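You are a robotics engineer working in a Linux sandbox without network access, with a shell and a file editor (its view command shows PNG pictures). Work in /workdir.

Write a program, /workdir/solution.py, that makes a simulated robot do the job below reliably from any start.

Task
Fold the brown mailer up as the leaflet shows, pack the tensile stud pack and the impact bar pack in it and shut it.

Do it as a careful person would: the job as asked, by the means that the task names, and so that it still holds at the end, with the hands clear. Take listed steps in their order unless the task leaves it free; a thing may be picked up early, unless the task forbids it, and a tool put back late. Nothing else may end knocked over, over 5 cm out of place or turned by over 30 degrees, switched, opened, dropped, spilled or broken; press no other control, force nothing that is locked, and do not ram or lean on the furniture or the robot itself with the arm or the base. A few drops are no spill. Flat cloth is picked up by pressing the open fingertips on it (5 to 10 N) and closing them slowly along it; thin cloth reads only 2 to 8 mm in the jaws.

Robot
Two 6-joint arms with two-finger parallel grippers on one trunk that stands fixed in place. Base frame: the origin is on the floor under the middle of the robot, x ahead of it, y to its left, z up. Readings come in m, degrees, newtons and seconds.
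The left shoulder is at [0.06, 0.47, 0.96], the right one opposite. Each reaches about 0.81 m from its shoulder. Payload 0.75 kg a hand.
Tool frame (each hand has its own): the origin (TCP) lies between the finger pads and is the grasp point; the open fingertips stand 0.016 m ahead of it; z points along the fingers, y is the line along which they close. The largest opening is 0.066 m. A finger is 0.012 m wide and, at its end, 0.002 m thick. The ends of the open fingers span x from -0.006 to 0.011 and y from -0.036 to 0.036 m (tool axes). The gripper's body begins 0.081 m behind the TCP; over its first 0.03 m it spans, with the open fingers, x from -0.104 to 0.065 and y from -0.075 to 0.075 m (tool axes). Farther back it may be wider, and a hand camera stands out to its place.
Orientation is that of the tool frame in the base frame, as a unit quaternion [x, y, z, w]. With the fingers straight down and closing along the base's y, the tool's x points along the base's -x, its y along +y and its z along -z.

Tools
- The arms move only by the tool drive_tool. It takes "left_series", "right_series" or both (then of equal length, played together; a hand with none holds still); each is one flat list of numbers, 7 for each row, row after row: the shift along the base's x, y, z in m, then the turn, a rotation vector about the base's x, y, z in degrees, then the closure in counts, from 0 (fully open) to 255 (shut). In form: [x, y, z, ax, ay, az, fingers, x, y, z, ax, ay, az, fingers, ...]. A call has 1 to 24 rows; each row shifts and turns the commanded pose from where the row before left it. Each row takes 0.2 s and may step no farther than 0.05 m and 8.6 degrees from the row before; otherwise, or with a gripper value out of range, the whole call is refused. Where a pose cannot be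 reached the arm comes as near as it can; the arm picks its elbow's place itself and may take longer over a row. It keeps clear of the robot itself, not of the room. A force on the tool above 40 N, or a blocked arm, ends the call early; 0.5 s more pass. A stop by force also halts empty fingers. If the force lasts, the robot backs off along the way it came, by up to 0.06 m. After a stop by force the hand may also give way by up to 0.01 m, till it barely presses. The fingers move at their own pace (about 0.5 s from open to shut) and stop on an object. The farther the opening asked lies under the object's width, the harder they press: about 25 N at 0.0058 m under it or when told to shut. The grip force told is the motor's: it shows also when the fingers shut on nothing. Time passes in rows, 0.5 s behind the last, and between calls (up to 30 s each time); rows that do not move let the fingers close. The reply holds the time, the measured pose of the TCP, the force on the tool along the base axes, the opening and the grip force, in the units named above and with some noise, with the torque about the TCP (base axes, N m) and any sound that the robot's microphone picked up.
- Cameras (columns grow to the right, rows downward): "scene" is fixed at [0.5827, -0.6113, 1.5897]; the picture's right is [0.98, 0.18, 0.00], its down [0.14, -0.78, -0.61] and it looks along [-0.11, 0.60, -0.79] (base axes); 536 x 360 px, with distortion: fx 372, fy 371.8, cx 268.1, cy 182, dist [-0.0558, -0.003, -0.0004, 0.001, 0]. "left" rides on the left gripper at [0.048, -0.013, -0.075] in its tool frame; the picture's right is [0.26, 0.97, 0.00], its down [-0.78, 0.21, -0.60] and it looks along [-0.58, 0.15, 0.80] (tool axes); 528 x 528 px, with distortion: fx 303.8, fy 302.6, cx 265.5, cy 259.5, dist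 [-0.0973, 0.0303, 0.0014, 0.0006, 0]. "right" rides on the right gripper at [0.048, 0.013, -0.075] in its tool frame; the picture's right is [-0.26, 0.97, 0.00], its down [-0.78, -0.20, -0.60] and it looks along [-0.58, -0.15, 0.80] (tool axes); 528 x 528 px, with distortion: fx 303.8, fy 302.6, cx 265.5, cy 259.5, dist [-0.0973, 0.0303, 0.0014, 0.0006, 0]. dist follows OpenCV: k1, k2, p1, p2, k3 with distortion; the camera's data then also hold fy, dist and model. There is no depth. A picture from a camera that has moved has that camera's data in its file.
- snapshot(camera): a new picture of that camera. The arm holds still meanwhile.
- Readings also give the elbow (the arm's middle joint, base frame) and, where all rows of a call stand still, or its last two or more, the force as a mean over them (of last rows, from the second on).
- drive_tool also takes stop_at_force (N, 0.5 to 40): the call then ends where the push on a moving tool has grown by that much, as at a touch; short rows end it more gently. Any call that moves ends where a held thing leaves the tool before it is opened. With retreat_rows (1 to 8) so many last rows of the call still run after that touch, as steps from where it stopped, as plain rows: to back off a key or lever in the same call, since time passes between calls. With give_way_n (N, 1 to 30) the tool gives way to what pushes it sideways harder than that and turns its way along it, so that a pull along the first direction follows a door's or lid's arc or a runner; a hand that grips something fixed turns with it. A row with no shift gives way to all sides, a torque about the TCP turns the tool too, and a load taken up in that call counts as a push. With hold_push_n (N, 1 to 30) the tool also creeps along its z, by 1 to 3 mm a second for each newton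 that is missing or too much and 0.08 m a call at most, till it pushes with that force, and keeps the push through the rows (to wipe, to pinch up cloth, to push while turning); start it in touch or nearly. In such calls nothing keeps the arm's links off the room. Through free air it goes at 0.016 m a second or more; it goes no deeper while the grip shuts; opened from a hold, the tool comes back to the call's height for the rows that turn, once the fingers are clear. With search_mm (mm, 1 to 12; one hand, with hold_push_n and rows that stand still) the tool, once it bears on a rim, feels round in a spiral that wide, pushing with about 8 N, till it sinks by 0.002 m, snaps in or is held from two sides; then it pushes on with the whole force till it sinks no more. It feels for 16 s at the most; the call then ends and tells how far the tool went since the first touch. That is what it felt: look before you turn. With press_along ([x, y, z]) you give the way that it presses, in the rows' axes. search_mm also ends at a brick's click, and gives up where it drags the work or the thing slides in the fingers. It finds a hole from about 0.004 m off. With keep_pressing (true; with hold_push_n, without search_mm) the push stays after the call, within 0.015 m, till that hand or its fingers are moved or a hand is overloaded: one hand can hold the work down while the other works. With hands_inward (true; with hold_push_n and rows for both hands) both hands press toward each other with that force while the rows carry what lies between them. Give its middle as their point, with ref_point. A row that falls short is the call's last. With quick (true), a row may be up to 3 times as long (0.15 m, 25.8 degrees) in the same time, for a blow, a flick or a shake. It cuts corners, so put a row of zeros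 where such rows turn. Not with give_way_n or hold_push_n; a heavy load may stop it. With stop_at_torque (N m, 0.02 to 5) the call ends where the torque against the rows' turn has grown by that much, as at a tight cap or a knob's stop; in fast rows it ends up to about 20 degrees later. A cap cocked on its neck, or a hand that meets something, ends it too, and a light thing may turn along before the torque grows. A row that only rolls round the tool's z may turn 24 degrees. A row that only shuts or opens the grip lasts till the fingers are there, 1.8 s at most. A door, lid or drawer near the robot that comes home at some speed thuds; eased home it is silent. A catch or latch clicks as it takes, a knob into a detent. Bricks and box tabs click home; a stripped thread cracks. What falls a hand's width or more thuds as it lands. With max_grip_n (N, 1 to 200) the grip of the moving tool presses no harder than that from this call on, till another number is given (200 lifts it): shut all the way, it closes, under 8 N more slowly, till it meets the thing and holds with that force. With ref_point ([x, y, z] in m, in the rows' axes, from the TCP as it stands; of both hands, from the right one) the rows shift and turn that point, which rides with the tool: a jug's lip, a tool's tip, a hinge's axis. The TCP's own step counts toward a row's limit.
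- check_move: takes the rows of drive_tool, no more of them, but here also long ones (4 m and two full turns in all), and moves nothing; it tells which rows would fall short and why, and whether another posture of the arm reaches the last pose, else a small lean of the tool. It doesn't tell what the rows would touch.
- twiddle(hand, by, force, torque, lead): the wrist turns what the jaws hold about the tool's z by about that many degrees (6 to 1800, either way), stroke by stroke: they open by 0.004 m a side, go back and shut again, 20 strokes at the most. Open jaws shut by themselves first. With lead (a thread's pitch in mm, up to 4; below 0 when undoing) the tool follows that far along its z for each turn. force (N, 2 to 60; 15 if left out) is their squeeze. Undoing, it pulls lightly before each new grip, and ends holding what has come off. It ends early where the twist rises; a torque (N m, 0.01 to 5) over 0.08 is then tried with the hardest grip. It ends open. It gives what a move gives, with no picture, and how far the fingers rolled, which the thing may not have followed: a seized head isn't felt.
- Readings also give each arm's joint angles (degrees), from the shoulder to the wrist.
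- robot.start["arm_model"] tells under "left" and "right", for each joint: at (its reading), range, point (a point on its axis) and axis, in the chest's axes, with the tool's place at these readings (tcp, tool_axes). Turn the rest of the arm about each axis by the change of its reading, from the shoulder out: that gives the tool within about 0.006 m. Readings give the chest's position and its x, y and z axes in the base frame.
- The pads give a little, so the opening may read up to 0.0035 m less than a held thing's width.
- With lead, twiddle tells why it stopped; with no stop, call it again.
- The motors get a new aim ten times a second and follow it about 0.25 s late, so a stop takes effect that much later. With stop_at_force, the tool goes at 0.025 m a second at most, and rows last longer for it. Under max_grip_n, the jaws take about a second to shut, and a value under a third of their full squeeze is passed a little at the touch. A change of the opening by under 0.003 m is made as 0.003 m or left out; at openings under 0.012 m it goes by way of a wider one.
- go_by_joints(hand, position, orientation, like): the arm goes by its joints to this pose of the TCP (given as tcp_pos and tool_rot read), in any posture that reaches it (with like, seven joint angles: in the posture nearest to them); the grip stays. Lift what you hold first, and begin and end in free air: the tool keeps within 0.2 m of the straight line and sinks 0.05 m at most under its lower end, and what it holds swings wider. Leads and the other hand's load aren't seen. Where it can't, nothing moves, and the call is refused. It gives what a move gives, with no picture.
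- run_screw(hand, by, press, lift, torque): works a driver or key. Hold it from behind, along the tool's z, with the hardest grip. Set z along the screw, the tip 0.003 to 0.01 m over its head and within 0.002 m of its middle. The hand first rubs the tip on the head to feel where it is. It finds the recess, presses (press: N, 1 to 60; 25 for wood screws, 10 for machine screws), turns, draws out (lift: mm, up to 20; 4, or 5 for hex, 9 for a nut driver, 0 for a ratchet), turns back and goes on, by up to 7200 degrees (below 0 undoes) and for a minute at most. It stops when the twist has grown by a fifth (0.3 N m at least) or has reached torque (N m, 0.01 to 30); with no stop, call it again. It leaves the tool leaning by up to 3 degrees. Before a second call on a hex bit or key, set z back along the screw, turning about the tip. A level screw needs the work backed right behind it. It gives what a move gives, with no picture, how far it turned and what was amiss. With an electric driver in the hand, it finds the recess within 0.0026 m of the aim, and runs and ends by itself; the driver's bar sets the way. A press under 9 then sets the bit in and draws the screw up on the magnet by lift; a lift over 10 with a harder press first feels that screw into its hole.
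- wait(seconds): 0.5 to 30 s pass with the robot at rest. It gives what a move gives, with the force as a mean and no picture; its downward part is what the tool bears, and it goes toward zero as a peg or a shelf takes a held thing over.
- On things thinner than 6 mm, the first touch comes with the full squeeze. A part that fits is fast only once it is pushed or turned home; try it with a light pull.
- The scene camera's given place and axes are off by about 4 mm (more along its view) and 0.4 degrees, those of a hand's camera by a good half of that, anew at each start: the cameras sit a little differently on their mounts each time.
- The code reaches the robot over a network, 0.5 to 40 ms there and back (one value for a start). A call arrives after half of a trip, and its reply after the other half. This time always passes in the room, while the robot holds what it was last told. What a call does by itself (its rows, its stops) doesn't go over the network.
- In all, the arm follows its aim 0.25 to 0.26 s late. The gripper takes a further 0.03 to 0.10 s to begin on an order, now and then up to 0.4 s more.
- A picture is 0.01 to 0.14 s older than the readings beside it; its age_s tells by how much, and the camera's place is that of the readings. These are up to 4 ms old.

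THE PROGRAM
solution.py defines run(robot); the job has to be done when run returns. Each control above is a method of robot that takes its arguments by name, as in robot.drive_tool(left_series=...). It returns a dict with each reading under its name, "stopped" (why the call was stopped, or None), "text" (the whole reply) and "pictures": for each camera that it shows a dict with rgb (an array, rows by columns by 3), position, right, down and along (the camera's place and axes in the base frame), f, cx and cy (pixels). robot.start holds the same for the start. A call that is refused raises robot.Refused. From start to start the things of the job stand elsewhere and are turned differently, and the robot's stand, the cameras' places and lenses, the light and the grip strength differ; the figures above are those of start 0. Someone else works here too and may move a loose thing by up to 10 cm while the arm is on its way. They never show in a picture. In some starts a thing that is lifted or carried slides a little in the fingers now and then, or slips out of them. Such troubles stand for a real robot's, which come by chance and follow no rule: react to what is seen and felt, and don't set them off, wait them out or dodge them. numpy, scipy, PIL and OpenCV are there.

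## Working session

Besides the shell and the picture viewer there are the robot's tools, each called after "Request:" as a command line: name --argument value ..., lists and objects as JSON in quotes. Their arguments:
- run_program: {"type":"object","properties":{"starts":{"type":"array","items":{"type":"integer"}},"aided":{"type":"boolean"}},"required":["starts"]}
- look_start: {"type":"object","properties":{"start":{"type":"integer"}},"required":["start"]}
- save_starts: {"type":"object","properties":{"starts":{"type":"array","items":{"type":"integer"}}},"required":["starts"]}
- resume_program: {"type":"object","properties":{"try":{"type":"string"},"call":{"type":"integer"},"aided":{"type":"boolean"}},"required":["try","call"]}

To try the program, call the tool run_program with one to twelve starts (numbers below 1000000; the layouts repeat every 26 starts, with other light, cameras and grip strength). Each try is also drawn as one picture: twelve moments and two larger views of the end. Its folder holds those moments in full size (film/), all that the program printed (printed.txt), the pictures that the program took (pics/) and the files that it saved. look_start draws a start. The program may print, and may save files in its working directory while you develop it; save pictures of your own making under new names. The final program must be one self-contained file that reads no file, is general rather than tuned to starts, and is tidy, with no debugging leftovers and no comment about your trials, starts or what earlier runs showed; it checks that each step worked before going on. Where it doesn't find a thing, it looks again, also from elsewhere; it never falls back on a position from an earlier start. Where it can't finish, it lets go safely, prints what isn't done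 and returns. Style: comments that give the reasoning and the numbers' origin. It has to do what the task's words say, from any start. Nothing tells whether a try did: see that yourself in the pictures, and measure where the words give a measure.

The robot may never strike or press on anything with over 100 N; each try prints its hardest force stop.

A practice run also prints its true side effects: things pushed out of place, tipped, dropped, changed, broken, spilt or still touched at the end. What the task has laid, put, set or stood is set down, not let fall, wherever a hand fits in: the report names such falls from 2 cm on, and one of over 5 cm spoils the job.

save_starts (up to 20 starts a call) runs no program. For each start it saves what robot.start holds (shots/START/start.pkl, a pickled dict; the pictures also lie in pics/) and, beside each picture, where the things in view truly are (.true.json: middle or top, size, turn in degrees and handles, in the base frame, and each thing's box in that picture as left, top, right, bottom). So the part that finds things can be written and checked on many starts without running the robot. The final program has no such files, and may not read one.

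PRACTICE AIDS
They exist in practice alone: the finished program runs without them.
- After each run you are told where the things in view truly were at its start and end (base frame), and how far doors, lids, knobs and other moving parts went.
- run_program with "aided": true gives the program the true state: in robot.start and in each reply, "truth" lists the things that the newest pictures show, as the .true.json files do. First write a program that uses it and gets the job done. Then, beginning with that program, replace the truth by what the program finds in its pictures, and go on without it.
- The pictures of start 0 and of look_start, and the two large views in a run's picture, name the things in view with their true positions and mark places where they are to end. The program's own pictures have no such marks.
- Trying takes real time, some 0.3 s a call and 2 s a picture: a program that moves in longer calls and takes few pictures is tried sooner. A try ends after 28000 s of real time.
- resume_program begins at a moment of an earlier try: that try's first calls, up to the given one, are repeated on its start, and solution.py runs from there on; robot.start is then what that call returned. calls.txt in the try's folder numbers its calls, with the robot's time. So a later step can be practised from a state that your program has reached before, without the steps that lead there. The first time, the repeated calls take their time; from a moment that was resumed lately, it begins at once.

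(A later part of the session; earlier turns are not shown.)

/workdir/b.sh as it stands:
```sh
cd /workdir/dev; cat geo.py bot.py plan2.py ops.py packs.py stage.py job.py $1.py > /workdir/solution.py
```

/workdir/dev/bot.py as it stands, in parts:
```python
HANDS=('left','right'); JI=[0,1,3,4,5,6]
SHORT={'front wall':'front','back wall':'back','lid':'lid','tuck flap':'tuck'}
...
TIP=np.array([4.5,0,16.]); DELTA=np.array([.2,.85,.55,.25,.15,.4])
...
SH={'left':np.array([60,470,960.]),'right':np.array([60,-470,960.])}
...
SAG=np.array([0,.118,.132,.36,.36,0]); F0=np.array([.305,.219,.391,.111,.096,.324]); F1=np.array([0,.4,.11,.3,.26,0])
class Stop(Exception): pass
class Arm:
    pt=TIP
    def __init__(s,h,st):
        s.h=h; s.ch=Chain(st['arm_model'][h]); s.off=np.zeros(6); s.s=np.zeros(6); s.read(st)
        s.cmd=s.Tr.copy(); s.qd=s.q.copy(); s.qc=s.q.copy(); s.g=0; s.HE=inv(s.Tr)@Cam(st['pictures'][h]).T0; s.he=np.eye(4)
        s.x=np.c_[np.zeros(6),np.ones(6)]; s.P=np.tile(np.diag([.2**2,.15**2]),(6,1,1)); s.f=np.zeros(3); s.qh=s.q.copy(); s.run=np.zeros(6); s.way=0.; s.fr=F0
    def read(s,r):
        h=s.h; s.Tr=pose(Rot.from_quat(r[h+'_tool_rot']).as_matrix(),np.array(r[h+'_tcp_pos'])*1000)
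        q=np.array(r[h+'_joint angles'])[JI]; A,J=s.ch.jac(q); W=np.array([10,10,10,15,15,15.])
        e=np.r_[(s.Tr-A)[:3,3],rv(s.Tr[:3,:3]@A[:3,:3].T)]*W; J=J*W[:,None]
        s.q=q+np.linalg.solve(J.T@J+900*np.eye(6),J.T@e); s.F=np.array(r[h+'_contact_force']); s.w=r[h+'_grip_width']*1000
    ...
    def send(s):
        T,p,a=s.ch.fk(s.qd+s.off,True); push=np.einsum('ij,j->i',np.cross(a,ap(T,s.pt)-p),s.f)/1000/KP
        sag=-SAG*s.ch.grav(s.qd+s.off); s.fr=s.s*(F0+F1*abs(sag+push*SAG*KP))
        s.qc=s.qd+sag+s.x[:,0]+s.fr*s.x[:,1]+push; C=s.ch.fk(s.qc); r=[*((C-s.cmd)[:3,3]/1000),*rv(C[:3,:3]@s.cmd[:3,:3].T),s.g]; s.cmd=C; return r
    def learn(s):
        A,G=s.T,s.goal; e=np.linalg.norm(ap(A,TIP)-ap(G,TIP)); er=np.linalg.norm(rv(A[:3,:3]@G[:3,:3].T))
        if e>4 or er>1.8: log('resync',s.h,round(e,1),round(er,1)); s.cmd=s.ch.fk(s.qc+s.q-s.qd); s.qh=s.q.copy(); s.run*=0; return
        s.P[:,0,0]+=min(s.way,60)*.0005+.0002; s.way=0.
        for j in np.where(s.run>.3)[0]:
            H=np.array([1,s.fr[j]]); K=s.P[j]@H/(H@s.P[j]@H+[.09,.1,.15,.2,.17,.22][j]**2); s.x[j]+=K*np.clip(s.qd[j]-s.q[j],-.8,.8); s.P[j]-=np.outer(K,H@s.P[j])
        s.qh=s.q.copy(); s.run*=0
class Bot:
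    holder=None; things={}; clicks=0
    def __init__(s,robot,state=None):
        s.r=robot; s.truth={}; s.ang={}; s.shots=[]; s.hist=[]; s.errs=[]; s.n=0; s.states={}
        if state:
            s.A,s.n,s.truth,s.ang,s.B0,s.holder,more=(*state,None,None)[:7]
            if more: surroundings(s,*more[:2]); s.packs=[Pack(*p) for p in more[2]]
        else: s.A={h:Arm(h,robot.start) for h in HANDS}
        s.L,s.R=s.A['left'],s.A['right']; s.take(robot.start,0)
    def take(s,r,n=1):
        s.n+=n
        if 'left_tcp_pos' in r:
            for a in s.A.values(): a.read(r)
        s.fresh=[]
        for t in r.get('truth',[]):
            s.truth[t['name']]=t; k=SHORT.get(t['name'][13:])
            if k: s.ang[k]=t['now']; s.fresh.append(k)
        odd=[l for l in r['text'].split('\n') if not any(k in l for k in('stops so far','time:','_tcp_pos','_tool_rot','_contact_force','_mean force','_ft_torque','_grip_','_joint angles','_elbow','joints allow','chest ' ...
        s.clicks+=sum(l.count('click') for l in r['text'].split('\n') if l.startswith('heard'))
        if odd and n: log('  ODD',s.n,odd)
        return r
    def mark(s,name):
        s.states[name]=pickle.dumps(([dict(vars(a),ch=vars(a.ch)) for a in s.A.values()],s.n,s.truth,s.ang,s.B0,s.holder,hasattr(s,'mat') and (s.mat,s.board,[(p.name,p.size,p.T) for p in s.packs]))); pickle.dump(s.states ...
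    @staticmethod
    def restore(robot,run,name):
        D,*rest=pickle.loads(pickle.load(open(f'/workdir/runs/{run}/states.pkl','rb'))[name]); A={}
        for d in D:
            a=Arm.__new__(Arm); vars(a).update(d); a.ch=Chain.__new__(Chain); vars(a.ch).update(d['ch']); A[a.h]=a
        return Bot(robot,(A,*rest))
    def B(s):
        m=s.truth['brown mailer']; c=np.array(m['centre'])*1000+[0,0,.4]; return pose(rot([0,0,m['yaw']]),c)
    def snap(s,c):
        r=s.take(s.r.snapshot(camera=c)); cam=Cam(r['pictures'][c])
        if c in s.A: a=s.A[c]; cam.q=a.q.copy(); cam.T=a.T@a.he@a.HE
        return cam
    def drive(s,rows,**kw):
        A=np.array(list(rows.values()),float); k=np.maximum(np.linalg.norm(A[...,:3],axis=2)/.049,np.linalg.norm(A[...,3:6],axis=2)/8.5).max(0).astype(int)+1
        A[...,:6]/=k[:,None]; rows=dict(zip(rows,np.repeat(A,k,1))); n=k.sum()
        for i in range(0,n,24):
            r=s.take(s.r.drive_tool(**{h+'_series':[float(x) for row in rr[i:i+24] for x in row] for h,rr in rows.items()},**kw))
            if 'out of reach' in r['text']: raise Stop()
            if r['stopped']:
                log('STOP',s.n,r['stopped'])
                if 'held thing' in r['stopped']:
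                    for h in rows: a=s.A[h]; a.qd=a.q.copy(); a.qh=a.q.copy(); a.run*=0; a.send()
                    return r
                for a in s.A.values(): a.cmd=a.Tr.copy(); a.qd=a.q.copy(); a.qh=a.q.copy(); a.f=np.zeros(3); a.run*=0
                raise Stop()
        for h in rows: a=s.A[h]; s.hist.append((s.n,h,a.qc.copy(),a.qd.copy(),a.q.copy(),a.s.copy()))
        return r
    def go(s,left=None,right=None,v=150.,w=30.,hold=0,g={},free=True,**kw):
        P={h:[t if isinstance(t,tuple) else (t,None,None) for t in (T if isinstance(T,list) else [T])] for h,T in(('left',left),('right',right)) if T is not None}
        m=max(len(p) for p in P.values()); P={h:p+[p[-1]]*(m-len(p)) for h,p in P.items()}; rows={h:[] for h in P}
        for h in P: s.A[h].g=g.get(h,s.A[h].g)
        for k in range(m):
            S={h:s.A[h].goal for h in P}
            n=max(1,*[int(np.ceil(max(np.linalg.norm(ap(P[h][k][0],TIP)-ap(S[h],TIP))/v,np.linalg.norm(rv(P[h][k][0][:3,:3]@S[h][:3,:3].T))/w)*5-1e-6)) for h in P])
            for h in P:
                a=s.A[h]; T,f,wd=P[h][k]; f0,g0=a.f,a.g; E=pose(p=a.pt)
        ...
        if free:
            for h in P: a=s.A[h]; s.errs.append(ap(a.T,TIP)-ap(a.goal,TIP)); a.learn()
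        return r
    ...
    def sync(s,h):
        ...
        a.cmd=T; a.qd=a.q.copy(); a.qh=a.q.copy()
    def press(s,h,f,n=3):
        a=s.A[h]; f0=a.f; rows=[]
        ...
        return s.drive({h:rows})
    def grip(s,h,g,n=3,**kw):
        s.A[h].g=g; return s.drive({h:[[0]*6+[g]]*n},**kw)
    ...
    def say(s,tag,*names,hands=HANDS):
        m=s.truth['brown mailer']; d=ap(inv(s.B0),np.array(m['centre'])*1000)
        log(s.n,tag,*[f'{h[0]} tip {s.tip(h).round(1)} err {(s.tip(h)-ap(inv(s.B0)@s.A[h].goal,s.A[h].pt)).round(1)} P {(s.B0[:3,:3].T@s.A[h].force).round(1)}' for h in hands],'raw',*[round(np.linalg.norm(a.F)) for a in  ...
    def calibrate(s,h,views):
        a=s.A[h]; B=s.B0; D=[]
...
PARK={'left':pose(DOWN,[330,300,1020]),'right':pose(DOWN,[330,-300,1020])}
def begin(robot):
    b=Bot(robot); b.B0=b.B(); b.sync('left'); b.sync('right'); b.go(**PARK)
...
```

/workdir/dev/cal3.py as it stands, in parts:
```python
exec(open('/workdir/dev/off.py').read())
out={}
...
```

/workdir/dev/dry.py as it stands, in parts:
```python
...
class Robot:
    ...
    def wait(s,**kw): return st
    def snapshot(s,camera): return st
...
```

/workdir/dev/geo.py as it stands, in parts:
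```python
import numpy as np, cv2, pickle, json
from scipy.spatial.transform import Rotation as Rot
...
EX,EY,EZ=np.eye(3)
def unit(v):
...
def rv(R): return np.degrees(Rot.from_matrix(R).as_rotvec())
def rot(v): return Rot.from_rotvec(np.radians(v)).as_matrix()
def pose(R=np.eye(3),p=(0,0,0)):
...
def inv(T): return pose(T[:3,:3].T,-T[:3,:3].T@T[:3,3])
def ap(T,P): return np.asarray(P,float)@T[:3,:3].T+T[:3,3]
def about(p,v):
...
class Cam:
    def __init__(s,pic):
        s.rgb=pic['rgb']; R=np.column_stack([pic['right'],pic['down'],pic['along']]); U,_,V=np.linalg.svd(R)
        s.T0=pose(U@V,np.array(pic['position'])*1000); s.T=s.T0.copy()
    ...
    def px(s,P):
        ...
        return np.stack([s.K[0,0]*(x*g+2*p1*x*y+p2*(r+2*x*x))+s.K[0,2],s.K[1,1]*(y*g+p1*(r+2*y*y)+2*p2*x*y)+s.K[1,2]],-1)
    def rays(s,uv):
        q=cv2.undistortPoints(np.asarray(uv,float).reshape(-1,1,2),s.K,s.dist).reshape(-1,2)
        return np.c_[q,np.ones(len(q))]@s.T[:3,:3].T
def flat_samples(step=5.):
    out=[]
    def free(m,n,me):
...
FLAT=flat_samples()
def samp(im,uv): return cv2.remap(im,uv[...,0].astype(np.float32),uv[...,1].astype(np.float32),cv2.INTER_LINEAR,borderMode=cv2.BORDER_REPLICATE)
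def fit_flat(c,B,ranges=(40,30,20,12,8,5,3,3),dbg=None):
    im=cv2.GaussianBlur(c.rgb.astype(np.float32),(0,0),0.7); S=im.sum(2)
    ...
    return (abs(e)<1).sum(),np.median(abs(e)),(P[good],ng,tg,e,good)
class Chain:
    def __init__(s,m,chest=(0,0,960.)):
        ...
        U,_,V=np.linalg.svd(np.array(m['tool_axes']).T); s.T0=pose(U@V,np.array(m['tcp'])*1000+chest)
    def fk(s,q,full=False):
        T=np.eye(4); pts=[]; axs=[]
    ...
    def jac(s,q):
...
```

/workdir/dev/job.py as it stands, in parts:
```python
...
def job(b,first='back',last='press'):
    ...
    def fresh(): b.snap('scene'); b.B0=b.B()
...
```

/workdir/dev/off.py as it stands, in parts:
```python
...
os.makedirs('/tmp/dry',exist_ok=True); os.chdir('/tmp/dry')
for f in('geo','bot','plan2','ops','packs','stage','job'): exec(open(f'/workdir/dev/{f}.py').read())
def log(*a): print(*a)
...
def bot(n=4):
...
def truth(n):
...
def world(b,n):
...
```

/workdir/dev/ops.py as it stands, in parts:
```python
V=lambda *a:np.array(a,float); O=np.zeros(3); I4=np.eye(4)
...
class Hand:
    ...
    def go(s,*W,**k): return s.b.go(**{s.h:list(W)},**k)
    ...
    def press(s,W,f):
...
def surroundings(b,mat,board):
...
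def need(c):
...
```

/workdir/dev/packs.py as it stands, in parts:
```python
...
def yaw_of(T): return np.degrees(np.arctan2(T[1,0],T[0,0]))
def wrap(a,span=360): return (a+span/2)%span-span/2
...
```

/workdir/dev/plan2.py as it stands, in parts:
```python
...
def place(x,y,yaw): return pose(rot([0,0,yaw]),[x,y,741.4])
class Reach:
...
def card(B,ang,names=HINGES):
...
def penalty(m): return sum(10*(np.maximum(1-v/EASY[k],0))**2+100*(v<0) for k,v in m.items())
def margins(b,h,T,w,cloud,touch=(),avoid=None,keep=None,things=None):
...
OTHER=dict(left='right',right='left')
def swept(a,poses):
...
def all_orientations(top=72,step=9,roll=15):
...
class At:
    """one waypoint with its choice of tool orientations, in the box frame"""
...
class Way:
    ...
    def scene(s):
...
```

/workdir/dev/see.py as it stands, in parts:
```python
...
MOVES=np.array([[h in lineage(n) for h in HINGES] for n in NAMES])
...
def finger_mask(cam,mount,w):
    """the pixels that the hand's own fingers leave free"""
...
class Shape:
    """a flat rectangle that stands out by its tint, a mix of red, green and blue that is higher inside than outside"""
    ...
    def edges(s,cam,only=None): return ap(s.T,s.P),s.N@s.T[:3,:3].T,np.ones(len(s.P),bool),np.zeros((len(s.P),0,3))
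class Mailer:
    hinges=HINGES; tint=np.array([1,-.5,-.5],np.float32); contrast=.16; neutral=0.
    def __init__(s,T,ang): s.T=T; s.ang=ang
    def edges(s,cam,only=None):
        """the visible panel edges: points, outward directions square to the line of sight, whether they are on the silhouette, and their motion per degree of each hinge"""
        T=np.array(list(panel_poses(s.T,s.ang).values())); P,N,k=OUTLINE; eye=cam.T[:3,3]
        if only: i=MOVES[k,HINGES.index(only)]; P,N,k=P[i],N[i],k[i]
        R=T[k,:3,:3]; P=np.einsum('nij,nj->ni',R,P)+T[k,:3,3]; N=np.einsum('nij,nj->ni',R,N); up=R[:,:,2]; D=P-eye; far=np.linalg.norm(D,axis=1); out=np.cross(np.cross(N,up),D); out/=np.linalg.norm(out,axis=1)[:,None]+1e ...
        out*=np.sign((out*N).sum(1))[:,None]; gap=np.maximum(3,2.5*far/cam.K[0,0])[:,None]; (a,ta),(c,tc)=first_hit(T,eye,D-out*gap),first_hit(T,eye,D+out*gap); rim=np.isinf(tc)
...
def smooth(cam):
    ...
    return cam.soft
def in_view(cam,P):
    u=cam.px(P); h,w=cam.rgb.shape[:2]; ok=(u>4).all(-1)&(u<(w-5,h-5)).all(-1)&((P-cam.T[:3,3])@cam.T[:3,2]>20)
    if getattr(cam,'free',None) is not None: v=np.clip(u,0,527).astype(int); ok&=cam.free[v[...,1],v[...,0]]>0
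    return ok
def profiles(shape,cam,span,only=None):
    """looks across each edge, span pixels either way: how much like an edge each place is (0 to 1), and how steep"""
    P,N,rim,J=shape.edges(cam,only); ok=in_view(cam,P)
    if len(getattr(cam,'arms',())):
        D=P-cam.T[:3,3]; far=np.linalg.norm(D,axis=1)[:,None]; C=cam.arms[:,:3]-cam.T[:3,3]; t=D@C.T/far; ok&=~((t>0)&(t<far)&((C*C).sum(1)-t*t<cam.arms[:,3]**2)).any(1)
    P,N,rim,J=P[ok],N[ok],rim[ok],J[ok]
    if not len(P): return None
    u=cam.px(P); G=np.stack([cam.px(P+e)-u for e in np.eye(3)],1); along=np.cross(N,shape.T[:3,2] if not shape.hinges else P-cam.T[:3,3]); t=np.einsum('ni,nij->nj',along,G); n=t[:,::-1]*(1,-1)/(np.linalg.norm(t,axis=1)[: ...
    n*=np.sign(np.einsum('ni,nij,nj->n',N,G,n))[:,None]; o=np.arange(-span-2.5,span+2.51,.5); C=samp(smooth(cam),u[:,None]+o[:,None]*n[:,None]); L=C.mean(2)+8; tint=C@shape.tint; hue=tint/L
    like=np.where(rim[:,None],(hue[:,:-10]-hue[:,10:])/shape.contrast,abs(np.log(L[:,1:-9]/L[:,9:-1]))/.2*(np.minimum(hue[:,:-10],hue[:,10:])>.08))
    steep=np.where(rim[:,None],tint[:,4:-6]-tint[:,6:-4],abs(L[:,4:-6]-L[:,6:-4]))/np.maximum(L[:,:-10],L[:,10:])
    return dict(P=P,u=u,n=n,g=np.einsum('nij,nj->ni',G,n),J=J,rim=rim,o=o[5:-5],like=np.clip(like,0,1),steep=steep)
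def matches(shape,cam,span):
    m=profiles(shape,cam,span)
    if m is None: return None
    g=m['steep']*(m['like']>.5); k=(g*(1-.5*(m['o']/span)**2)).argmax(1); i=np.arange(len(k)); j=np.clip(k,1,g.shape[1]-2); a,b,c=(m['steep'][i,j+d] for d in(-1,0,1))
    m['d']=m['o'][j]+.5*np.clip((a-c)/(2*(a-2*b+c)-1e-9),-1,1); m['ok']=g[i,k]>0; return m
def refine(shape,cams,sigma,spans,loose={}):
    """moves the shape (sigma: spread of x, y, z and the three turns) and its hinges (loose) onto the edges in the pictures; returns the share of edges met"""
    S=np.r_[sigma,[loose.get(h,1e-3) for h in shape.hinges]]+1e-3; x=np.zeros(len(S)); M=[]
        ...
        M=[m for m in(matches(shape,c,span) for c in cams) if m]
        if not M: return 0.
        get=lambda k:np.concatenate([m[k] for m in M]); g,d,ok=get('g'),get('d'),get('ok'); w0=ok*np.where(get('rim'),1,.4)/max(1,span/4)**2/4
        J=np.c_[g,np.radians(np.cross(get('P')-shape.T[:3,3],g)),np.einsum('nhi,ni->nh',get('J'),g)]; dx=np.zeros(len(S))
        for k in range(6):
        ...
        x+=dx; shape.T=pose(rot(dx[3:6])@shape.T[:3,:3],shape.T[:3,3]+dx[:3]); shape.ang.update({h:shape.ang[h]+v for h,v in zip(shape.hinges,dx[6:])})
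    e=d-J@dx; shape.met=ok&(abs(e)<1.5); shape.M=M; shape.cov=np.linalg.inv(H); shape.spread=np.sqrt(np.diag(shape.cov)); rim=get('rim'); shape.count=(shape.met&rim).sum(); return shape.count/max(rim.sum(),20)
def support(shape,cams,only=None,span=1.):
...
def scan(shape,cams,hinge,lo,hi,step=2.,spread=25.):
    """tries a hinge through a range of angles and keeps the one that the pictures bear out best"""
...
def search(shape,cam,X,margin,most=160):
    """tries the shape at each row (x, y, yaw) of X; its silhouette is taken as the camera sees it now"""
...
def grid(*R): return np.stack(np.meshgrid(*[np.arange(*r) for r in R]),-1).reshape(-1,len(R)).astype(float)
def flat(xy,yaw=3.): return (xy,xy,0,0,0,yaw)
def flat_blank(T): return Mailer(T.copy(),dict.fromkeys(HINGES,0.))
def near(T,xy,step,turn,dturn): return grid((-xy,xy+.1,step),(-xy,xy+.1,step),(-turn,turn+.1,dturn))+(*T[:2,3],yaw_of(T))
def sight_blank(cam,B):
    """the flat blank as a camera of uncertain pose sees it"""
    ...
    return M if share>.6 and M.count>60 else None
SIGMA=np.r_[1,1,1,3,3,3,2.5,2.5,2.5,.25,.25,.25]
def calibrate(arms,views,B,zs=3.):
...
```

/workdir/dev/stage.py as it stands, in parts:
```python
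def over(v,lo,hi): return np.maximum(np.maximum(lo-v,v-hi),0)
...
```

```bash
cd /workdir; mkdir -p old; cp -r dev old/dev1; cd dev; python3 - <<'E'
s=open('geo.py').read()
a=s.index("def flat_samples"); b=s.index("def samp"); c=s.index("def fit_flat"); d=s.index("class Chain")
s=s[:a]+s[b:c]+s[d:]
a=s.index("    def rays(s,uv)"); b=s.index("def samp"); s=s[:a]+s[b:]
s=s.replace("import numpy as np, cv2, pickle, json","import numpy as np, cv2, pickle, json, copy, time")
s=s.replace("    def fk(s,q,full=False):","""    def moved(s,X):
        c=copy.copy(s); c.pt=ap(X,s.pt); c.ax=s.ax@X[:3,:3].T; c.T0=X@s.T0; return c
    def fk(s,q,full=False):""")
open('geo.py','w').write(s)

s=open('bot.py').read()
s=s.replace("s.h=h; s.ch=Chain(st['arm_model'][h]);","s.h=h; s.ch=s.told=Chain(st['arm_model'][h]);")
s=s.replace("s.HE=inv(s.Tr)@Cam(st['pictures'][h]).T0; s.he=np.eye(4)","s.lens=Cam(st['pictures'][h]); s.lens.rgb=None; s.HE=inv(s.Tr)@s.lens.T0")
s=s.replace("A,J=s.ch.jac(q); W=","A,J=s.told.jac(q); W=").replace("C=s.ch.fk(s.qc); r=[","C=s.told.fk(s.qc); r=[").replace("s.cmd=s.ch.fk(s.qc+s.q-s.qd)","s.cmd=s.told.fk(s.qc+s.q-s.qd)")
a=s.index("class Bot:"); b=s.index("    def drive(s,rows")
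s=s[:a]+'''class Bot:
    holder=None; things={}; clicks=0
    def __init__(s,robot):
        s.r=robot; s.truth={}; s.true={}; s.ang=dict.fromkeys(HINGES,0.); s.n=0; s.scene=np.eye(4); s.latched=set(); s.packs=[]; s.packed=[]
        s.A={h:Arm(h,robot.start) for h in HANDS}; s.L,s.R=s.A['left'],s.A['right']; s.take(robot.start,0)
    def take(s,r,n=1):
        s.n+=n
        if 'left_tcp_pos' in r:
            for a in s.A.values(): a.read(r)
        s.fresh=[]
        for t in r.get('truth',[]):
            s.truth[t['name']]=t; k=SHORT.get(t['name'][13:])
            if k: s.true[k]=t['now']; s.fresh.append(k)
        odd=[l for l in r['text'].split('\\n') if not any(k in l for k in('stops so far','time:','_tcp_pos','_tool_rot','_contact_force','_mean force','_ft_torque','_grip_','_joint angles','_elbow','joints allow','chest ','taken'))]
        s.clicks+=sum(l.count('click') for l in r['text'].split('\\n') if l.startswith('heard')); s.time=r.get('time',0)
        if odd and n: log('  ODD',s.n,odd)
        return r
    def mark(s,name):
        dump({k:v for k,v in vars(s).items() if k!='r'},f'state_{s.n}.pkl'); log('MARK',name,'call',s.n,'t',round(s.time))
    @staticmethod
    def restore(robot,run,call):
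        b=Bot.__new__(Bot); vars(b).update(load(f'/workdir/runs/{run}/state_{call}.pkl')); b.r=robot; b.take(robot.start,0); return b
    def B(s):
        m=s.truth['brown mailer']; return pose(rot([0,0,m['yaw']]),(m['centre'][0]*1000,m['centre'][1]*1000,741.4))
    def eye(s,h,T,w=66):
        """the hand's camera with the tool at T"""
        a=s.A[h]; o=s.A[OTHER[h]]; cam=copy.copy(a.lens); cam.T=T@a.HE; cam.free=finger_mask(cam,a.HE,w); cam.arms=swept(o,[(o.T,o.w)]); return cam
    def snap(s,c):
        pic=s.take(s.r.snapshot(camera=c))['pictures'][c]
        if c in s.A: a=s.A[c]; cam=s.eye(c,a.T,a.w); cam.q=a.q.copy(); cam.rgb=pic['rgb']
        else: cam=Cam(pic); cam.T=s.scene@cam.T; cam.arms=np.vstack([swept(a,[(a.T,a.w)]) for a in s.A.values()])
        cam.name=c; return cam
'''+s[b:]
s=s.replace("        for h in rows: a=s.A[h]; s.hist.append((s.n,h,a.qc.copy(),a.qd.copy(),a.q.copy(),a.s.copy()))\n","")
s=s.replace("for h in P: a=s.A[h]; s.errs.append(ap(a.T,TIP)-ap(a.goal,TIP)); a.learn()","for h in P: s.A[h].learn()")
a=s.index("    def press(s,h,f,n=3)"); b=s.index("    def grip(s,h,g"); s=s[:a]+s[b:]
s=s.replace("s.ang.get(n)}{","s.true.get(n)}{")
s=s.replace("        m=s.truth['brown mailer']; d=ap(inv(s.B0)","        m=s.truth.get('brown mailer',dict(centre=s.B0[:3,3]/1000,yaw=0,tilt=0)); d=ap(inv(s.B0)")
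a=s.index("    def calibrate(s,h,views)"); b=s.index("PARK="); c=s.index("def begin(robot)"); s=s[:a]+s[b:c]
s=s.replace("class Stop(Exception): pass",'''class Stop(Exception): pass
class Saver(pickle.Pickler):
    def persistent_id(s,o): return o.__name__ if isinstance(o,type) and o.__name__ in('Arm','Chain','Cam','Pack','Mailer','Shape') else None
    def reducer_override(s,o): return (object.__new__,(type(o),),{k:v for k,v in vars(o).items() if k not in('soft','M')}) if type(o).__name__ in('Arm','Chain','Cam','Pack','Mailer','Shape') else NotImplemented
class Loader(pickle.Unpickler):
    def persistent_load(s,n): return globals()[n]
def dump(o,f):
    with open(f,'wb') as F: Saver(F).dump(o)
def load(f): return Loader(open(f,'rb')).load()''')
open('bot.py','w').write(s)

s=open('geo.py').read()
s=s.replace("s.rgb=pic['rgb']; R=","s.rgb=pic['rgb']; s.size=s.rgb.shape[1::-1]; s.free=None; s.arms=(); R=")
open('geo.py','w').write(s)

s=open('see.py').read()
a=s.index("def in_view"); b=s.index("def matches")
s=s[:a]+'''def in_view(cam,P):
    u=cam.px(P); ok=(u>4).all(-1)&(u<np.array(cam.size)-5).all(-1)&((P-cam.T[:3,3])@cam.T[:3,2]>20)&(P[...,0]>165)
    if cam.free is not None: v=np.clip(u,0,527).astype(int); ok&=cam.free[v[...,1],v[...,0]]>0
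    return ok
def sights(shape,cam,only=None):
    """the edges that the camera sees: where, which way is outward in the picture, and pixels outward for each mm of motion"""
    P,N,rim,J=shape.edges(cam,only); ok=in_view(cam,P)
    if len(cam.arms):
        D=P-cam.T[:3,3]; far=np.linalg.norm(D,axis=1)[:,None]; C=cam.arms[:,:3]-cam.T[:3,3]; t=D@C.T/far; ok&=~((t>0)&(t<far)&((C*C).sum(1)-t*t<cam.arms[:,3]**2)).any(1)
    P,N,rim,J=P[ok],N[ok],rim[ok],J[ok]
    if not len(P): return None
    u=cam.px(P); G=np.stack([cam.px(P+e)-u for e in np.eye(3)],1); along=np.cross(N,shape.T[:3,2] if not shape.hinges else P-cam.T[:3,3]); t=np.einsum('ni,nij->nj',along,G); n=t[:,::-1]*(1,-1)/(np.linalg.norm(t,axis=1)[:,None]+1e-9)
    n*=np.sign(np.einsum('ni,nij,nj->n',N,G,n))[:,None]; g=np.einsum('nij,nj->ni',G,n)
    return dict(u=u,n=n,rim=rim,J=np.c_[g,np.radians(np.cross(P-shape.T[:3,3],g)),np.einsum('nhi,ni->nh',J,g)])
def profiles(shape,cam,span,only=None):
    """looks across each edge, span pixels either way: how much like an edge each place is (0 to 1), and how steep"""
    m=sights(shape,cam,only)
    if m is None: return None
    rim=m['rim'][:,None]; o=np.arange(-span-2.5,span+2.51,.5); C=samp(smooth(cam),m['u'][:,None]+o[:,None]*m['n'][:,None]); L=C.mean(2)+8; tint=C@shape.tint; hue=tint/L
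    like=np.where(rim,(hue[:,:-10]-hue[:,10:])/shape.contrast,abs(np.log(L[:,1:-9]/L[:,9:-1]))/.2*(np.minimum(hue[:,:-10],hue[:,10:])>.08))
    steep=np.where(rim,tint[:,4:-6]-tint[:,6:-4],abs(L[:,4:-6]-L[:,6:-4]))/np.maximum(L[:,:-10],L[:,10:])
    return dict(m,o=o[5:-5],like=np.clip(like,0,1),steep=steep)
'''+s[b:]
s=s.replace("g,d,ok=get('g'),get('d'),get('ok');","J,d,ok=get('J'),get('d'),get('ok');").replace("        J=np.c_[g,np.radians(np.cross(get('P')-shape.T[:3,3],g)),np.einsum('nhi,ni->nh',get('J'),g)]; dx=np.zeros(len(S))","        dx=np.zeros(len(S))")
s=s.replace("        if not M: return 0.\n","        if not M: shape.count=shape.seen=0; return 0.\n").replace("shape.count=(shape.met&rim).sum();","shape.count=(shape.met&rim).sum(); shape.seen=rim.sum();")
a=s.index("SIGMA=np.r_")
s=s[:a]+'''SIGMA=np.r_[1,1,1,3,3,3,2.5,2.5,2.5,.25,.25,.25,4,4,3,.35,.35]
def calibrate(arms,views,B,spread=(30,30,10,3)):
    """joint offsets, camera mounts and stands of both arms, and the blank's pose, that agree best with all the views"""
    W=[np.linalg.inv(np.linalg.cholesky(M.cov[:6,:6]+np.diag([.4,.4,.4,.1,.1,.1])**2)) for M in views]; n=len(SIGMA)
    def unpack(x): return {h:(v[:6],pose(rot(v[9:12]),v[6:9])@arms[h].HE,pose(p=v[12:15])@about(SH[h],(*v[15:],0))) for h,v in zip(HANDS,(x[:n],x[n:2*n]))},pose(rot(EZ*x[-1])@B[:3,:3],B[:3,3]+x[-4:-1])
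    def misfit(x):
        A,X=unpack(x); out=[]
        for M,w in zip(views,W):
            h=M.cam.name; off,mount,stand=A[h]; T=M.cam.T@inv(stand@arms[h].told.fk(M.cam.q+off)@mount)@X; out.append(w@np.r_[(T-M.T)[:3,3],rv(T[:3,:3]@M.T[:3,:3].T)])
        return np.r_[np.concatenate(out),x/np.r_[SIGMA,SIGMA,spread]]
    x=least_squares(misfit,np.zeros(2*n+4),loss='soft_l1',f_scale=2.).x; return *unpack(x),np.linalg.norm(misfit(x)[:6*len(views)].reshape(-1,6),axis=1)
'''
open('see.py','w').write(s)
E
cat > look.py <<'E'
VIEWS=all_orientations(66,11,30); USE_TRUTH=True; RECORD=True
def view_poses(b,h,target,far,floor=80,avoid=None):
    """tool poses from which the camera sees the target in the part of its picture that the fingers leave free, with joint angles and cost"""
    a=b.A[h]; T=np.concatenate([At(target,VIEWS,pt=ap(a.HE,unit((0,-.3,1))*d)).T for d in far]); T=T[T[:,2,3]>b.B0[2,3]+floor]
    m,q,k=margins(b,h,T,66,card(b.B0,b.ang),avoid=avoid,keep=np.zeros(len(T))); m['body']=np.minimum(m['body'],m['finger'])-20; return T[k],q,penalty(m)
def view_cost(b,cam,focus):
    """how uncertain this view leaves the mailer's pose and the hinges in focus"""
    m=sights(Mailer(b.B0,b.ang),cam)
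    if m is None: return 99.
    J=m['J'][:,[0,1,5]+[6+HINGES.index(n) for n in focus]]; var=np.diag(np.linalg.inv((J.T*np.where(m['rim'],1,.2)/9)@J+np.eye(J.shape[1])/25)); return np.log1p(var/np.r_[.3,.3,.05,[.5]*len(focus)])@np.r_[1,1,1,[3]*len(focus)]
def home(b,h,focus=()):
    """the hand waits on its own side, jaws open, looking at the mailer"""
    a=b.A[h]; T,q,c=view_poses(b,h,ap(b.B0,(0,25,35)),(300,370),110); c=c+np.linalg.norm(T[:,:3,3]-PARK[h][:3,3],axis=1)/40+(abs(q-a.qd)*[1,1,1,1,1,.7]).max(1)/50; eyes=(T@a.HE)[:,:3,3]; picks=[]; left=c.copy()
    for _ in range(12):
        i=left.argmin(); picks.append((c[i]+view_cost(b,b.eye(h,T[i]),focus),i)); left[np.linalg.norm(eyes-eyes[i],axis=1)<50]+=3; left[i]=np.inf
    travel(b,h,T[min(picks)[1]],66)
def track(M,cams,ranges={},loose={},slack=10):
    """fits the mailer to the pictures; the hinges in ranges may be anywhere within theirs"""
    M.hidden=list(ranges); refine(M,cams,flat(slack,slack/3),(9,6,4,3),loose); M.hidden=[]
    for n in HINGES:
        if n in ranges: scan(M,cams,n,*ranges[n])
    return refine(M,cams,flat(3,1),(4,3,2,2),{**loose,**dict.fromkeys(ranges,5.)})
def look(b,hands=HANDS,move=True,**ranges):
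    if move:
        for h in hands: home(b,h,list(ranges))
    b.take(b.r.wait(seconds=.5)); cams=[b.snap(c) for c in(*hands,'scene')]; M=Mailer(b.B0.copy(),dict(b.ang))
    loose={n:2. for n in HINGES if not(n[-1] in b.latched and n[:4]!='wing')}
    if RECORD: dump((cams,b.B0,b.ang,ranges,loose,b.truth and b.B(),b.true),f'look_{b.n}.pkl')
    share=track(M,cams,ranges,loose)
    if b.truth: D=inv(b.B())@M.T; log(b.n,'look %.2f'%share,M.count,'err',D[:2,3].round(1),round(yaw_of(D),1),{n:(round(b.true[n]),round(M.ang[n]-b.true[n])) for n in HINGES if n in ranges or abs(M.ang[n]-b.true[n])>2})
    else: log(b.n,'look %.2f'%share,M.count,M.T[:2,3].round(1),round(yaw_of(M.T),1),{n:round(M.ang[n]) for n in HINGES if n in ranges or abs(M.ang[n]-b.ang[n])>2})
    if b.truth and USE_TRUTH:
        b.ang=dict(b.true); b.B0=M.T if np.linalg.norm(D[:2,3])<3 and abs(yaw_of(D))<1.2 else b.B()
    else: b.B0,b.ang=M.T,M.ang
def find_blank(cam,z):
    M=flat_blank(pose(rot(-45*EZ),(330,100,z))); score=search(M,cam,grid((190,480,11),(-60,330,11),(-130,50,4)),9); return M.T if score>.4 and refine(M,[cam],flat(20),(5,3,2,2))>.4 else None
def find_surroundings(b,cam):
    z=b.B0[2,3]; mat=Shape(V(400,400),(-.5,1,-.5),.12,pose(p=(0,0,z-1.4))); search(mat,cam,near(b.B0,200,10,0,1)*[1,1,0]+[0,0,-45],9,80); search(mat,cam,near(mat.T,20,5,15,3),7,80); refine(mat,[cam],flat(20),(4,3,2))
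    board=Shape(V(150,200),(1,-.5,-.5),.16,pose(p=(0,0,z+6.6))); X=grid((350,830,9),(-420,170,9),(0,180,6)); score=search(board,cam,X[ap(inv(mat.T),X*[1,1,0])[:,0]>220],8,60); refine(board,[cam],flat(20),(4,3,2))
    surroundings(b,mat.T,board.T@pose(p=EZ*4)); log('mat',mat.T[:2,3].round(),round(yaw_of(mat.T)),'board %.2f'%score,board.T[:2,3].round(),round(yaw_of(board.T)))
def calibration_views(b,h,n=9):
    """views that differ as much as they can in the joints' angles, in a handy order"""
    T,q,c=view_poses(b,h,ap(b.B0,(-30 if h=='left' else 30,30,0)),(200,260,320),65); ok=c<c.min()+3; T,q=T[ok],q[ok]; u=q/[25,20,25,40,30,80]; gap=np.linalg.norm(u-u.mean(0),axis=1); picks=[]
    while len(picks)<n and gap.max()>0:
        i=gap.argmax(); m=sights(flat_blank(b.B0),b.eye(h,T[i])); d=np.linalg.norm(u-u[i],axis=1)
        if m and len(m['u'])>130: picks.append(i); gap=np.minimum(gap,d)
        else: gap[d<.4]=0
    at=b.A[h].qd
    while picks: i=min(picks,key=lambda i:abs(q[i]-at).max()); picks.remove(i); at=q[i]; yield T[i]
def survey(b):
    b.B0=place(330,100,-45); b.sync('left'); b.sync('right'); b.go(**PARK)
    for attempt in range(3):
        cam=b.snap('scene'); B=find_blank(cam,b.B0[2,3]); need(B is not None); b.B0=B; find_surroundings(b,cam); views=[]
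        for h in HANDS:
            for T in calibration_views(b,h):
                travel(b,h,T,66,60); b.take(b.r.wait(seconds=.5)); M=sight_blank(b.snap(h),B)
                if M: views.append(M)
            travel(b,h,PARK[h],66,60)
        cam=b.snap('scene'); M=flat_blank(B); share=refine(M,[cam],flat(3,1),(3,2)); log('views',len(views),'unmoved %.2f'%share,(M.T-B)[:2,3])
        if share>.4 and np.linalg.norm((M.T-B)[:2,3])<3 and all(sum(v.cam.name==h for v in views)>5 for h in HANDS): break
    else: raise Stop()
    known=b.truth and USE_TRUTH; fit,X,e=calibrate(b.A,views,b.B(),(.1,.1,.1,.05)) if known else calibrate(b.A,views,B)
    if e.max()>6: fit,X,e=calibrate(b.A,[v for v,x in zip(views,e) if x<6],X,*[(.1,.1,.1,.05)]*bool(known))
    log('cal',np.sort(e)[[len(e)//2,-2,-1]].round(1),X[:3,3].round(1),round(yaw_of(X),1))
    if RECORD: dump((views,b.A,B,b.truth and b.B()),'cal.pkl')
    for h,a in b.A.items(): a.off,a.HE,stand=fit[h]; a.ch=a.told.moved(stand); log('  ',h,a.off.round(1),(ap(stand,SH[h])-SH[h]).round(1),rv(stand[:3,:3]).round(1))
    b.B0=X; refine(M,[cam],(10,10,10,.4,.4,1),(3,2,2)); b.scene=X@inv(M.T)@b.scene; cam.T=b.scene@cam.T0; find_surroundings(b,cam)
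E
python3 - <<'E'
s=open('/workdir/dev/see.py').read()
s=s.replace("contrast=.16; neutral=0.\n","contrast=.16; neutral=0.; hidden=()\n")
s=s.replace("        if only: i=MOVES[k,HINGES.index(only)]; P,N,k=P[i],N[i],k[i]\n","        i=MOVES[k,HINGES.index(only)] if only else ~MOVES[:,[HINGES.index(n) for n in s.hidden]].any(1)[k]; P,N,k=P[i],N[i],k[i]\n")
open('/workdir/dev/see.py','w').write(s)
s=open('/workdir/dev/off.py').read()
s=s.replace("('geo','bot','plan2','ops','packs','stage','job')","('geo','bot','plan2','ops','see','look','packs','stage','job')")
open('/workdir/dev/off.py','w').write(s)
open('/workdir/b.sh','w').write("cd /workdir/dev; cat geo.py bot.py plan2.py ops.py see.py look.py packs.py stage.py job.py $1.py > /workdir/solution.py\n")
E
cat > /tmp/t1.py <<'E'
exec(open('/workdir/dev/off.py').read())
for n in (4,10,16):
    b=bot(n); world(b,n)
    for h,a in b.A.items(): a.q=a.qd.copy()
    for h in HANDS:
        t=time.time(); T=list(calibration_views(b,h)); Q=Reach(b.A[h].ch)(np.array(T))[0]; print(n,h,len(T),Q.min(0).round(),Q.max(0).round(),round(time.time()-t,1))
        def travel(b,h,T,w): print('  home',T[:3,3].round(),T[:3,2].round(2),Reach(b.A[h].ch)(T[None])[0].round(),round(time.time()-t,1),view_cost(b,b.eye(h,T),F))
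        for F in([],['front'],['innerR']): t=time.time(); home(b,h,F)
E
python3 /tmp/t1.py
```

```text
4 left 9 [   4.   -4.   58. -125.   32. -156.] [ 87.  47. 162. 153.  93. 157.] 0.1
  home [355. 247. 970.] [-0.14 -0.68 -0.72] [[ 15.   2. 116.  49.  68. -37.]] 0.1 1.0892512368525213
  home [355. 247. 970.] [-0.14 -0.68 -0.72] [[ 15.   2. 116.  49.  68. -37.]] 0.1 3.983795676215583
  home [355. 247. 970.] [-0.14 -0.68 -0.72] [[ 15.   2. 116.  49.  68. -37.]] 0.1 6.810252181382605
4 right 9 [  15.   18.   50. -162.   35. -154.] [ 85.  59. 146. 156.  81. 158.] 0.1
  home [ 356. -162.  970.] [-0.14  0.68 -0.72] [[ 28.   8. 109.  50.  60. -27.]] 0.1 0.8903603332888093
  home [ 356. -195.  928.] [-0.14  0.81 -0.57] [[ 19.  12. 120.  67.  61. -53.]] 0.1 5.482160997300866
  home [ 305. -160.  956.] [ 0.05  0.69 -0.72] [[ 36.  -4. 127.  56.  40. -33.]] 0.1 7.888667271218601
10 left 9 [   4.   -7.   55. -105.   31. -155.] [ 97.  48. 159. 138.  92. 142.] 0.1
  home [358. 238. 983.] [-0.32 -0.62 -0.72] [[ 17.   9. 105.  44.  80. -27.]] 0.1 1.0779130155270817
  home [307. 250. 969.] [-0.14 -0.68 -0.72] [[ 17.  -6. 126.  50.  65. -37.]] 0.1 3.482054752049649
  home [383. 237. 981.] [ 0.05 -0.82 -0.57] [[ 12.   2. 121.  65.  60.  96.]] 0.1 5.548561516135272
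10 right 9 [  23.    8.   45. -160.   23. -164.] [ 90.  55. 145. 161.  89. 154.] 0.1
  home [ 308. -160.  969.] [-0.14  0.68 -0.72] [[ 32.   1. 118.  52.  56. -27.]] 0.1 1.3151291078099128
  home [ 308. -193.  927.] [-0.14  0.81 -0.57] [[ 23.   5. 130.  71.  58. -55.]] 0.1 6.513245288817886
  home [ 308. -193.  927.] [-0.14  0.81 -0.57] [[ 23.   5. 130.  71.  58. -55.]] 0.1 6.825678014234847
16 left 9 [ -12.  -41.   54.  -59.   40. -160.] [108.  53. 161.  63. 109. 159.] 0.1
  home [ 329.  286. 1029.] [-0.42 -0.35 -0.84] [[ 18.   3.  98.  28.  97. -13.]] 0.1 1.0527502486964135
  home [343. 256. 961.] [-0.32 -0.62 -0.72] [[ 15.   7. 112.  44.  78.  58.]] 0.1 3.6893480697837573
  home [343. 256. 961.] [-0.32 -0.62 -0.72] [[ 15.   7. 112.  44.  78.  58.]] 0.1 5.321944579985074
16 right 9 [  36.   18.   51. -104.   27. -164.] [ 98.  53. 130. 151.  72. 161.] 0.1
  home [314. -50. 956.] [-0.32  0.62 -0.72] [[ 43.  20.  93.  49.  63. -39.]] 0.1 1.0625981377008937
  home [313. -82. 909.] [-0.32  0.75 -0.57] [[ 37.  22. 108.  68.  59. -66.]] 0.1 5.447215864226991
  home [313. -82. 909.] [-0.32  0.75 -0.57] [[ 37.  22. 108.  68.  59. -66.]] 0.1 6.9473310411120694
```

```bash
cd /workdir/dev; python3 - <<'E'
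s=open('look.py').read()
s=s.replace("ok=c<c.min()+3; T,q=T[ok],q[ok];","c=c+(over(abs(q[:,3]),0,100)+over(q[:,2],0,138)+over(q[:,1],-12,99))/3; ok=c<c.min()+3; T,q=T[ok],q[ok];")
open('look.py','w').write(s)
E
cat > /tmp/t3.py <<'E'
exec(open('/workdir/dev/off.py').read())
def log(*a): pass
for n in map(int,sys.argv[1:]):
    st=pickle.load(open(f'/workdir/shots/{n}/start.pkl','rb')); c=Cam(st['pictures']['scene']); b=bot(n); B,packs,T=world(b,n); t=time.process_time(); o=[n]; mat,board=b.mat,b.board
    def err(S,X,sym=360): return '%.0f,%.0f,%.1f'%(*(S-X)[:2,3],wrap(yaw_of(S)-yaw_of(X),sym))
    M=flat_blank(find_blank(c,741.4)); refine(M,[c],(10,10,10,.4,.4,1),(3,2,2)); c.T=B@inv(M.T)@c.T; find_surroundings(b,c); o+=['mat',err(b.mat,mat),'board',err(b.board,board,180)]
    for k,sz,tint in(('tensile stud pack',V(95,32),(1,-1,0)),('impact bar pack',V(51,38),(1,0,-1))):
        p=Shape(sz,tint,.3,pose(p=(0,0,756.5)),8.5,1.); x,y=b.board[:2,3]; s=search(p,c,grid((x-100,x+100,4),(y-100,y+100,4),(0,180,6)),3,24); s=search(p,c,near(p.T,6,1.5,8,2),3,48); o+=[k[0]+' %.2f'%s,err(p.T,pose(rot(EZ*T[k]['yaw']),np.array(T[k]['centre'])*1000),180)]
    print(*o,'%.0fs'%(time.process_time()-t),flush=True)
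E
OMP_NUM_THREADS=1 python3 /tmp/t3.py $(seq 0 19) > /tmp/a.txt 2>&1 & OMP_NUM_THREADS=1 python3 /tmp/t3.py $(seq 20 39) > /tmp/b.txt 2>&1; wait; cat /tmp/a.txt /tmp/b.txt
```

```text
0 mat -2,-1,-0.0 board 1,-2,0.6 t 0.38 1,-3,1.0 i 0.19 1,-1,-3.0 4s
1 mat -1,-1,0.0 board 2,-5,-0.3 t 0.42 0,-4,0.0 i 0.32 2,-4,-2.0 4s
2 mat 0,2,-0.2 board 4,-4,-0.1 t 0.30 3,-2,0.0 i 0.19 5,-4,2.0 4s
3 mat -1,0,-0.1 board 5,-2,1.2 t 0.18 -15,-38,1.0 i 0.17 7,-0,1.0 4s
4 mat 1,-2,0.1 board -3,-11,-0.1 t 0.09 -1,-6,-1.0 i -0.01 41,89,-1.0 4s
5 mat -1,-2,0.0 board 1,-10,-0.4 t 0.05 44,3,3.0 i 0.03 -3,-9,1.0 4s
6 mat -1,1,-0.3 board 1,-4,1.0 t 0.05 45,-7,1.0 i 0.07 -3,-2,3.0 4s
7 mat -2,-2,0.2 board 3,-3,0.1 t 0.57 3,-2,0.0 i 0.25 2,1,0.0 4s
8 mat -1,-0,-0.1 board 3,-8,0.2 t 0.31 -34,6,1.0 i 0.16 5,-3,-1.0 4s
9 mat -2,-1,-0.1 board 1,-3,0.3 t 0.52 1,-3,0.0 i 0.65 0,-3,0.0 4s
10 mat 1,0,-0.1 board -1,-5,0.1 t 0.12 -2,-5,-1.0 i 0.13 -5,-5,1.0 4s
11 mat -1,1,-0.1 board -0,-8,0.2 t 0.37 -3,-5,-1.0 i 0.34 -2,-5,-3.0 4s
12 mat 2,1,0.0 board -1,-4,-0.9 t 0.13 -2,-4,-1.0 i 0.06 -5,-4,-1.0 4s
13 mat -1,5,-0.2 board 4,-5,0.1 t 0.42 2,-1,0.0 i 0.59 3,-2,0.0 4s
14 mat -2,-4,0.1 board 2,-6,0.0 t 0.06 25,-43,0.0 i 0.02 2,-7,0.0 4s
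15 mat -1,-0,0.0 board 0,-4,-0.5 t 0.39 -0,-4,0.0 i 0.48 1,-2,0.0 4s
16 mat -0,-1,-0.2 board 12,-10,1.0 t 0.73 6,-4,1.0 i 0.37 6,-5,1.0 4s
17 mat -1,2,-0.3 board -0,-3,-0.1 t -0.03 37,121,-77.0 i -0.04 -4,-2,2.0 4s
18 mat 5,-1,0.1 board 7,-12,-1.1 t -0.01 51,40,67.0 i 0.00 -4,-4,-1.0 4s
19 mat 3,1,0.1 board -0,-5,0.4 t 0.21 -1,-2,1.0 i 0.06 -1,-2,-3.0 3s
20 mat -4,-2,0.0 board 2,-6,-0.2 t 0.80 -2,-3,-1.0 i 0.65 -0,-4,-1.0 3s
21 mat -0,-5,0.1 board 1,-4,-0.4 t 0.45 -0,-4,0.0 i 0.33 0,-4,0.0 3s
22 mat 5,3,-0.3 board 2,-5,-0.0 t 0.10 33,21,0.0 i 0.20 5,-3,0.0 3s
23 mat 0,-1,-0.1 board 3,-2,-0.3 t 0.14 2,-1,1.0 i 0.13 0,-1,-1.0 3s
24 mat 2,-1,-0.2 board 3,-3,-1.1 t 0.43 2,-2,0.0 i 0.40 5,-4,-2.0 4s
25 mat -1,0,-0.0 board 2,-1,0.3 t 0.01 3,-1,-1.0 i -0.07 4,-1,1.0 3s
26 mat -1,-1,-0.0 board 1,-4,0.7 t 0.07 -6,-47,-1.0 i 0.02 -103,55,55.0 3s
27 mat -1,-1,0.2 board 0,-4,-0.5 t 0.29 0,-4,0.0 i 0.17 2,-2,0.0 4s
28 mat 2,3,-0.0 board 2,-4,-0.1 t 0.07 2,-5,0.0 i 0.02 6,-1,-2.0 4s
29 mat 0,0,-0.6 board 4,-2,0.3 t 0.07 -57,-65,3.0 i -0.03 6,-0,-1.0 4s
30 mat 1,1,-0.1 board -2,-7,-0.0 t 0.39 -1,-3,1.0 i 0.45 -0,-3,-1.0 3s
31 mat -3,-1,0.2 board -1,-5,-0.2 t 0.29 35,-14,1.0 i 0.18 -4,-4,-1.0 4s
32 mat -2,2,-0.7 board -0,-6,1.0 t 0.23 1,-4,1.0 i 0.10 -4,-5,1.0 4s
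33 mat -1,-3,0.2 board 3,-7,-0.2 t 0.05 2,-4,0.0 i -0.03 2,9,-86.0 4s
34 mat 1,3,0.0 board 1,-3,0.4 t 0.09 1,-0,-1.0 i 0.18 4,-2,1.0 4s
35 mat -3,-1,-0.0 board 1,-2,0.3 t 0.34 0,-2,0.0 i 0.38 1,-2,0.0 4s
36 mat 2,2,0.1 board -2,-8,0.0 t 0.57 0,-3,-1.0 i 0.48 -1,-7,-1.0 4s
37 mat -0,0,-0.1 board -1,-5,0.0 t 0.40 -2,-4,-1.0 i 0.38 -1,-5,-1.0 4s
38 mat 5,1,-0.2 board 1,-17,-0.7 t 0.50 1,-8,-1.0 i 0.27 0,-10,-1.0 4s
39 mat -1,5,-0.2 board 2,-4,0.1 t 0.52 2,-3,0.0 i 0.61 1,-3,0.0 4s
```

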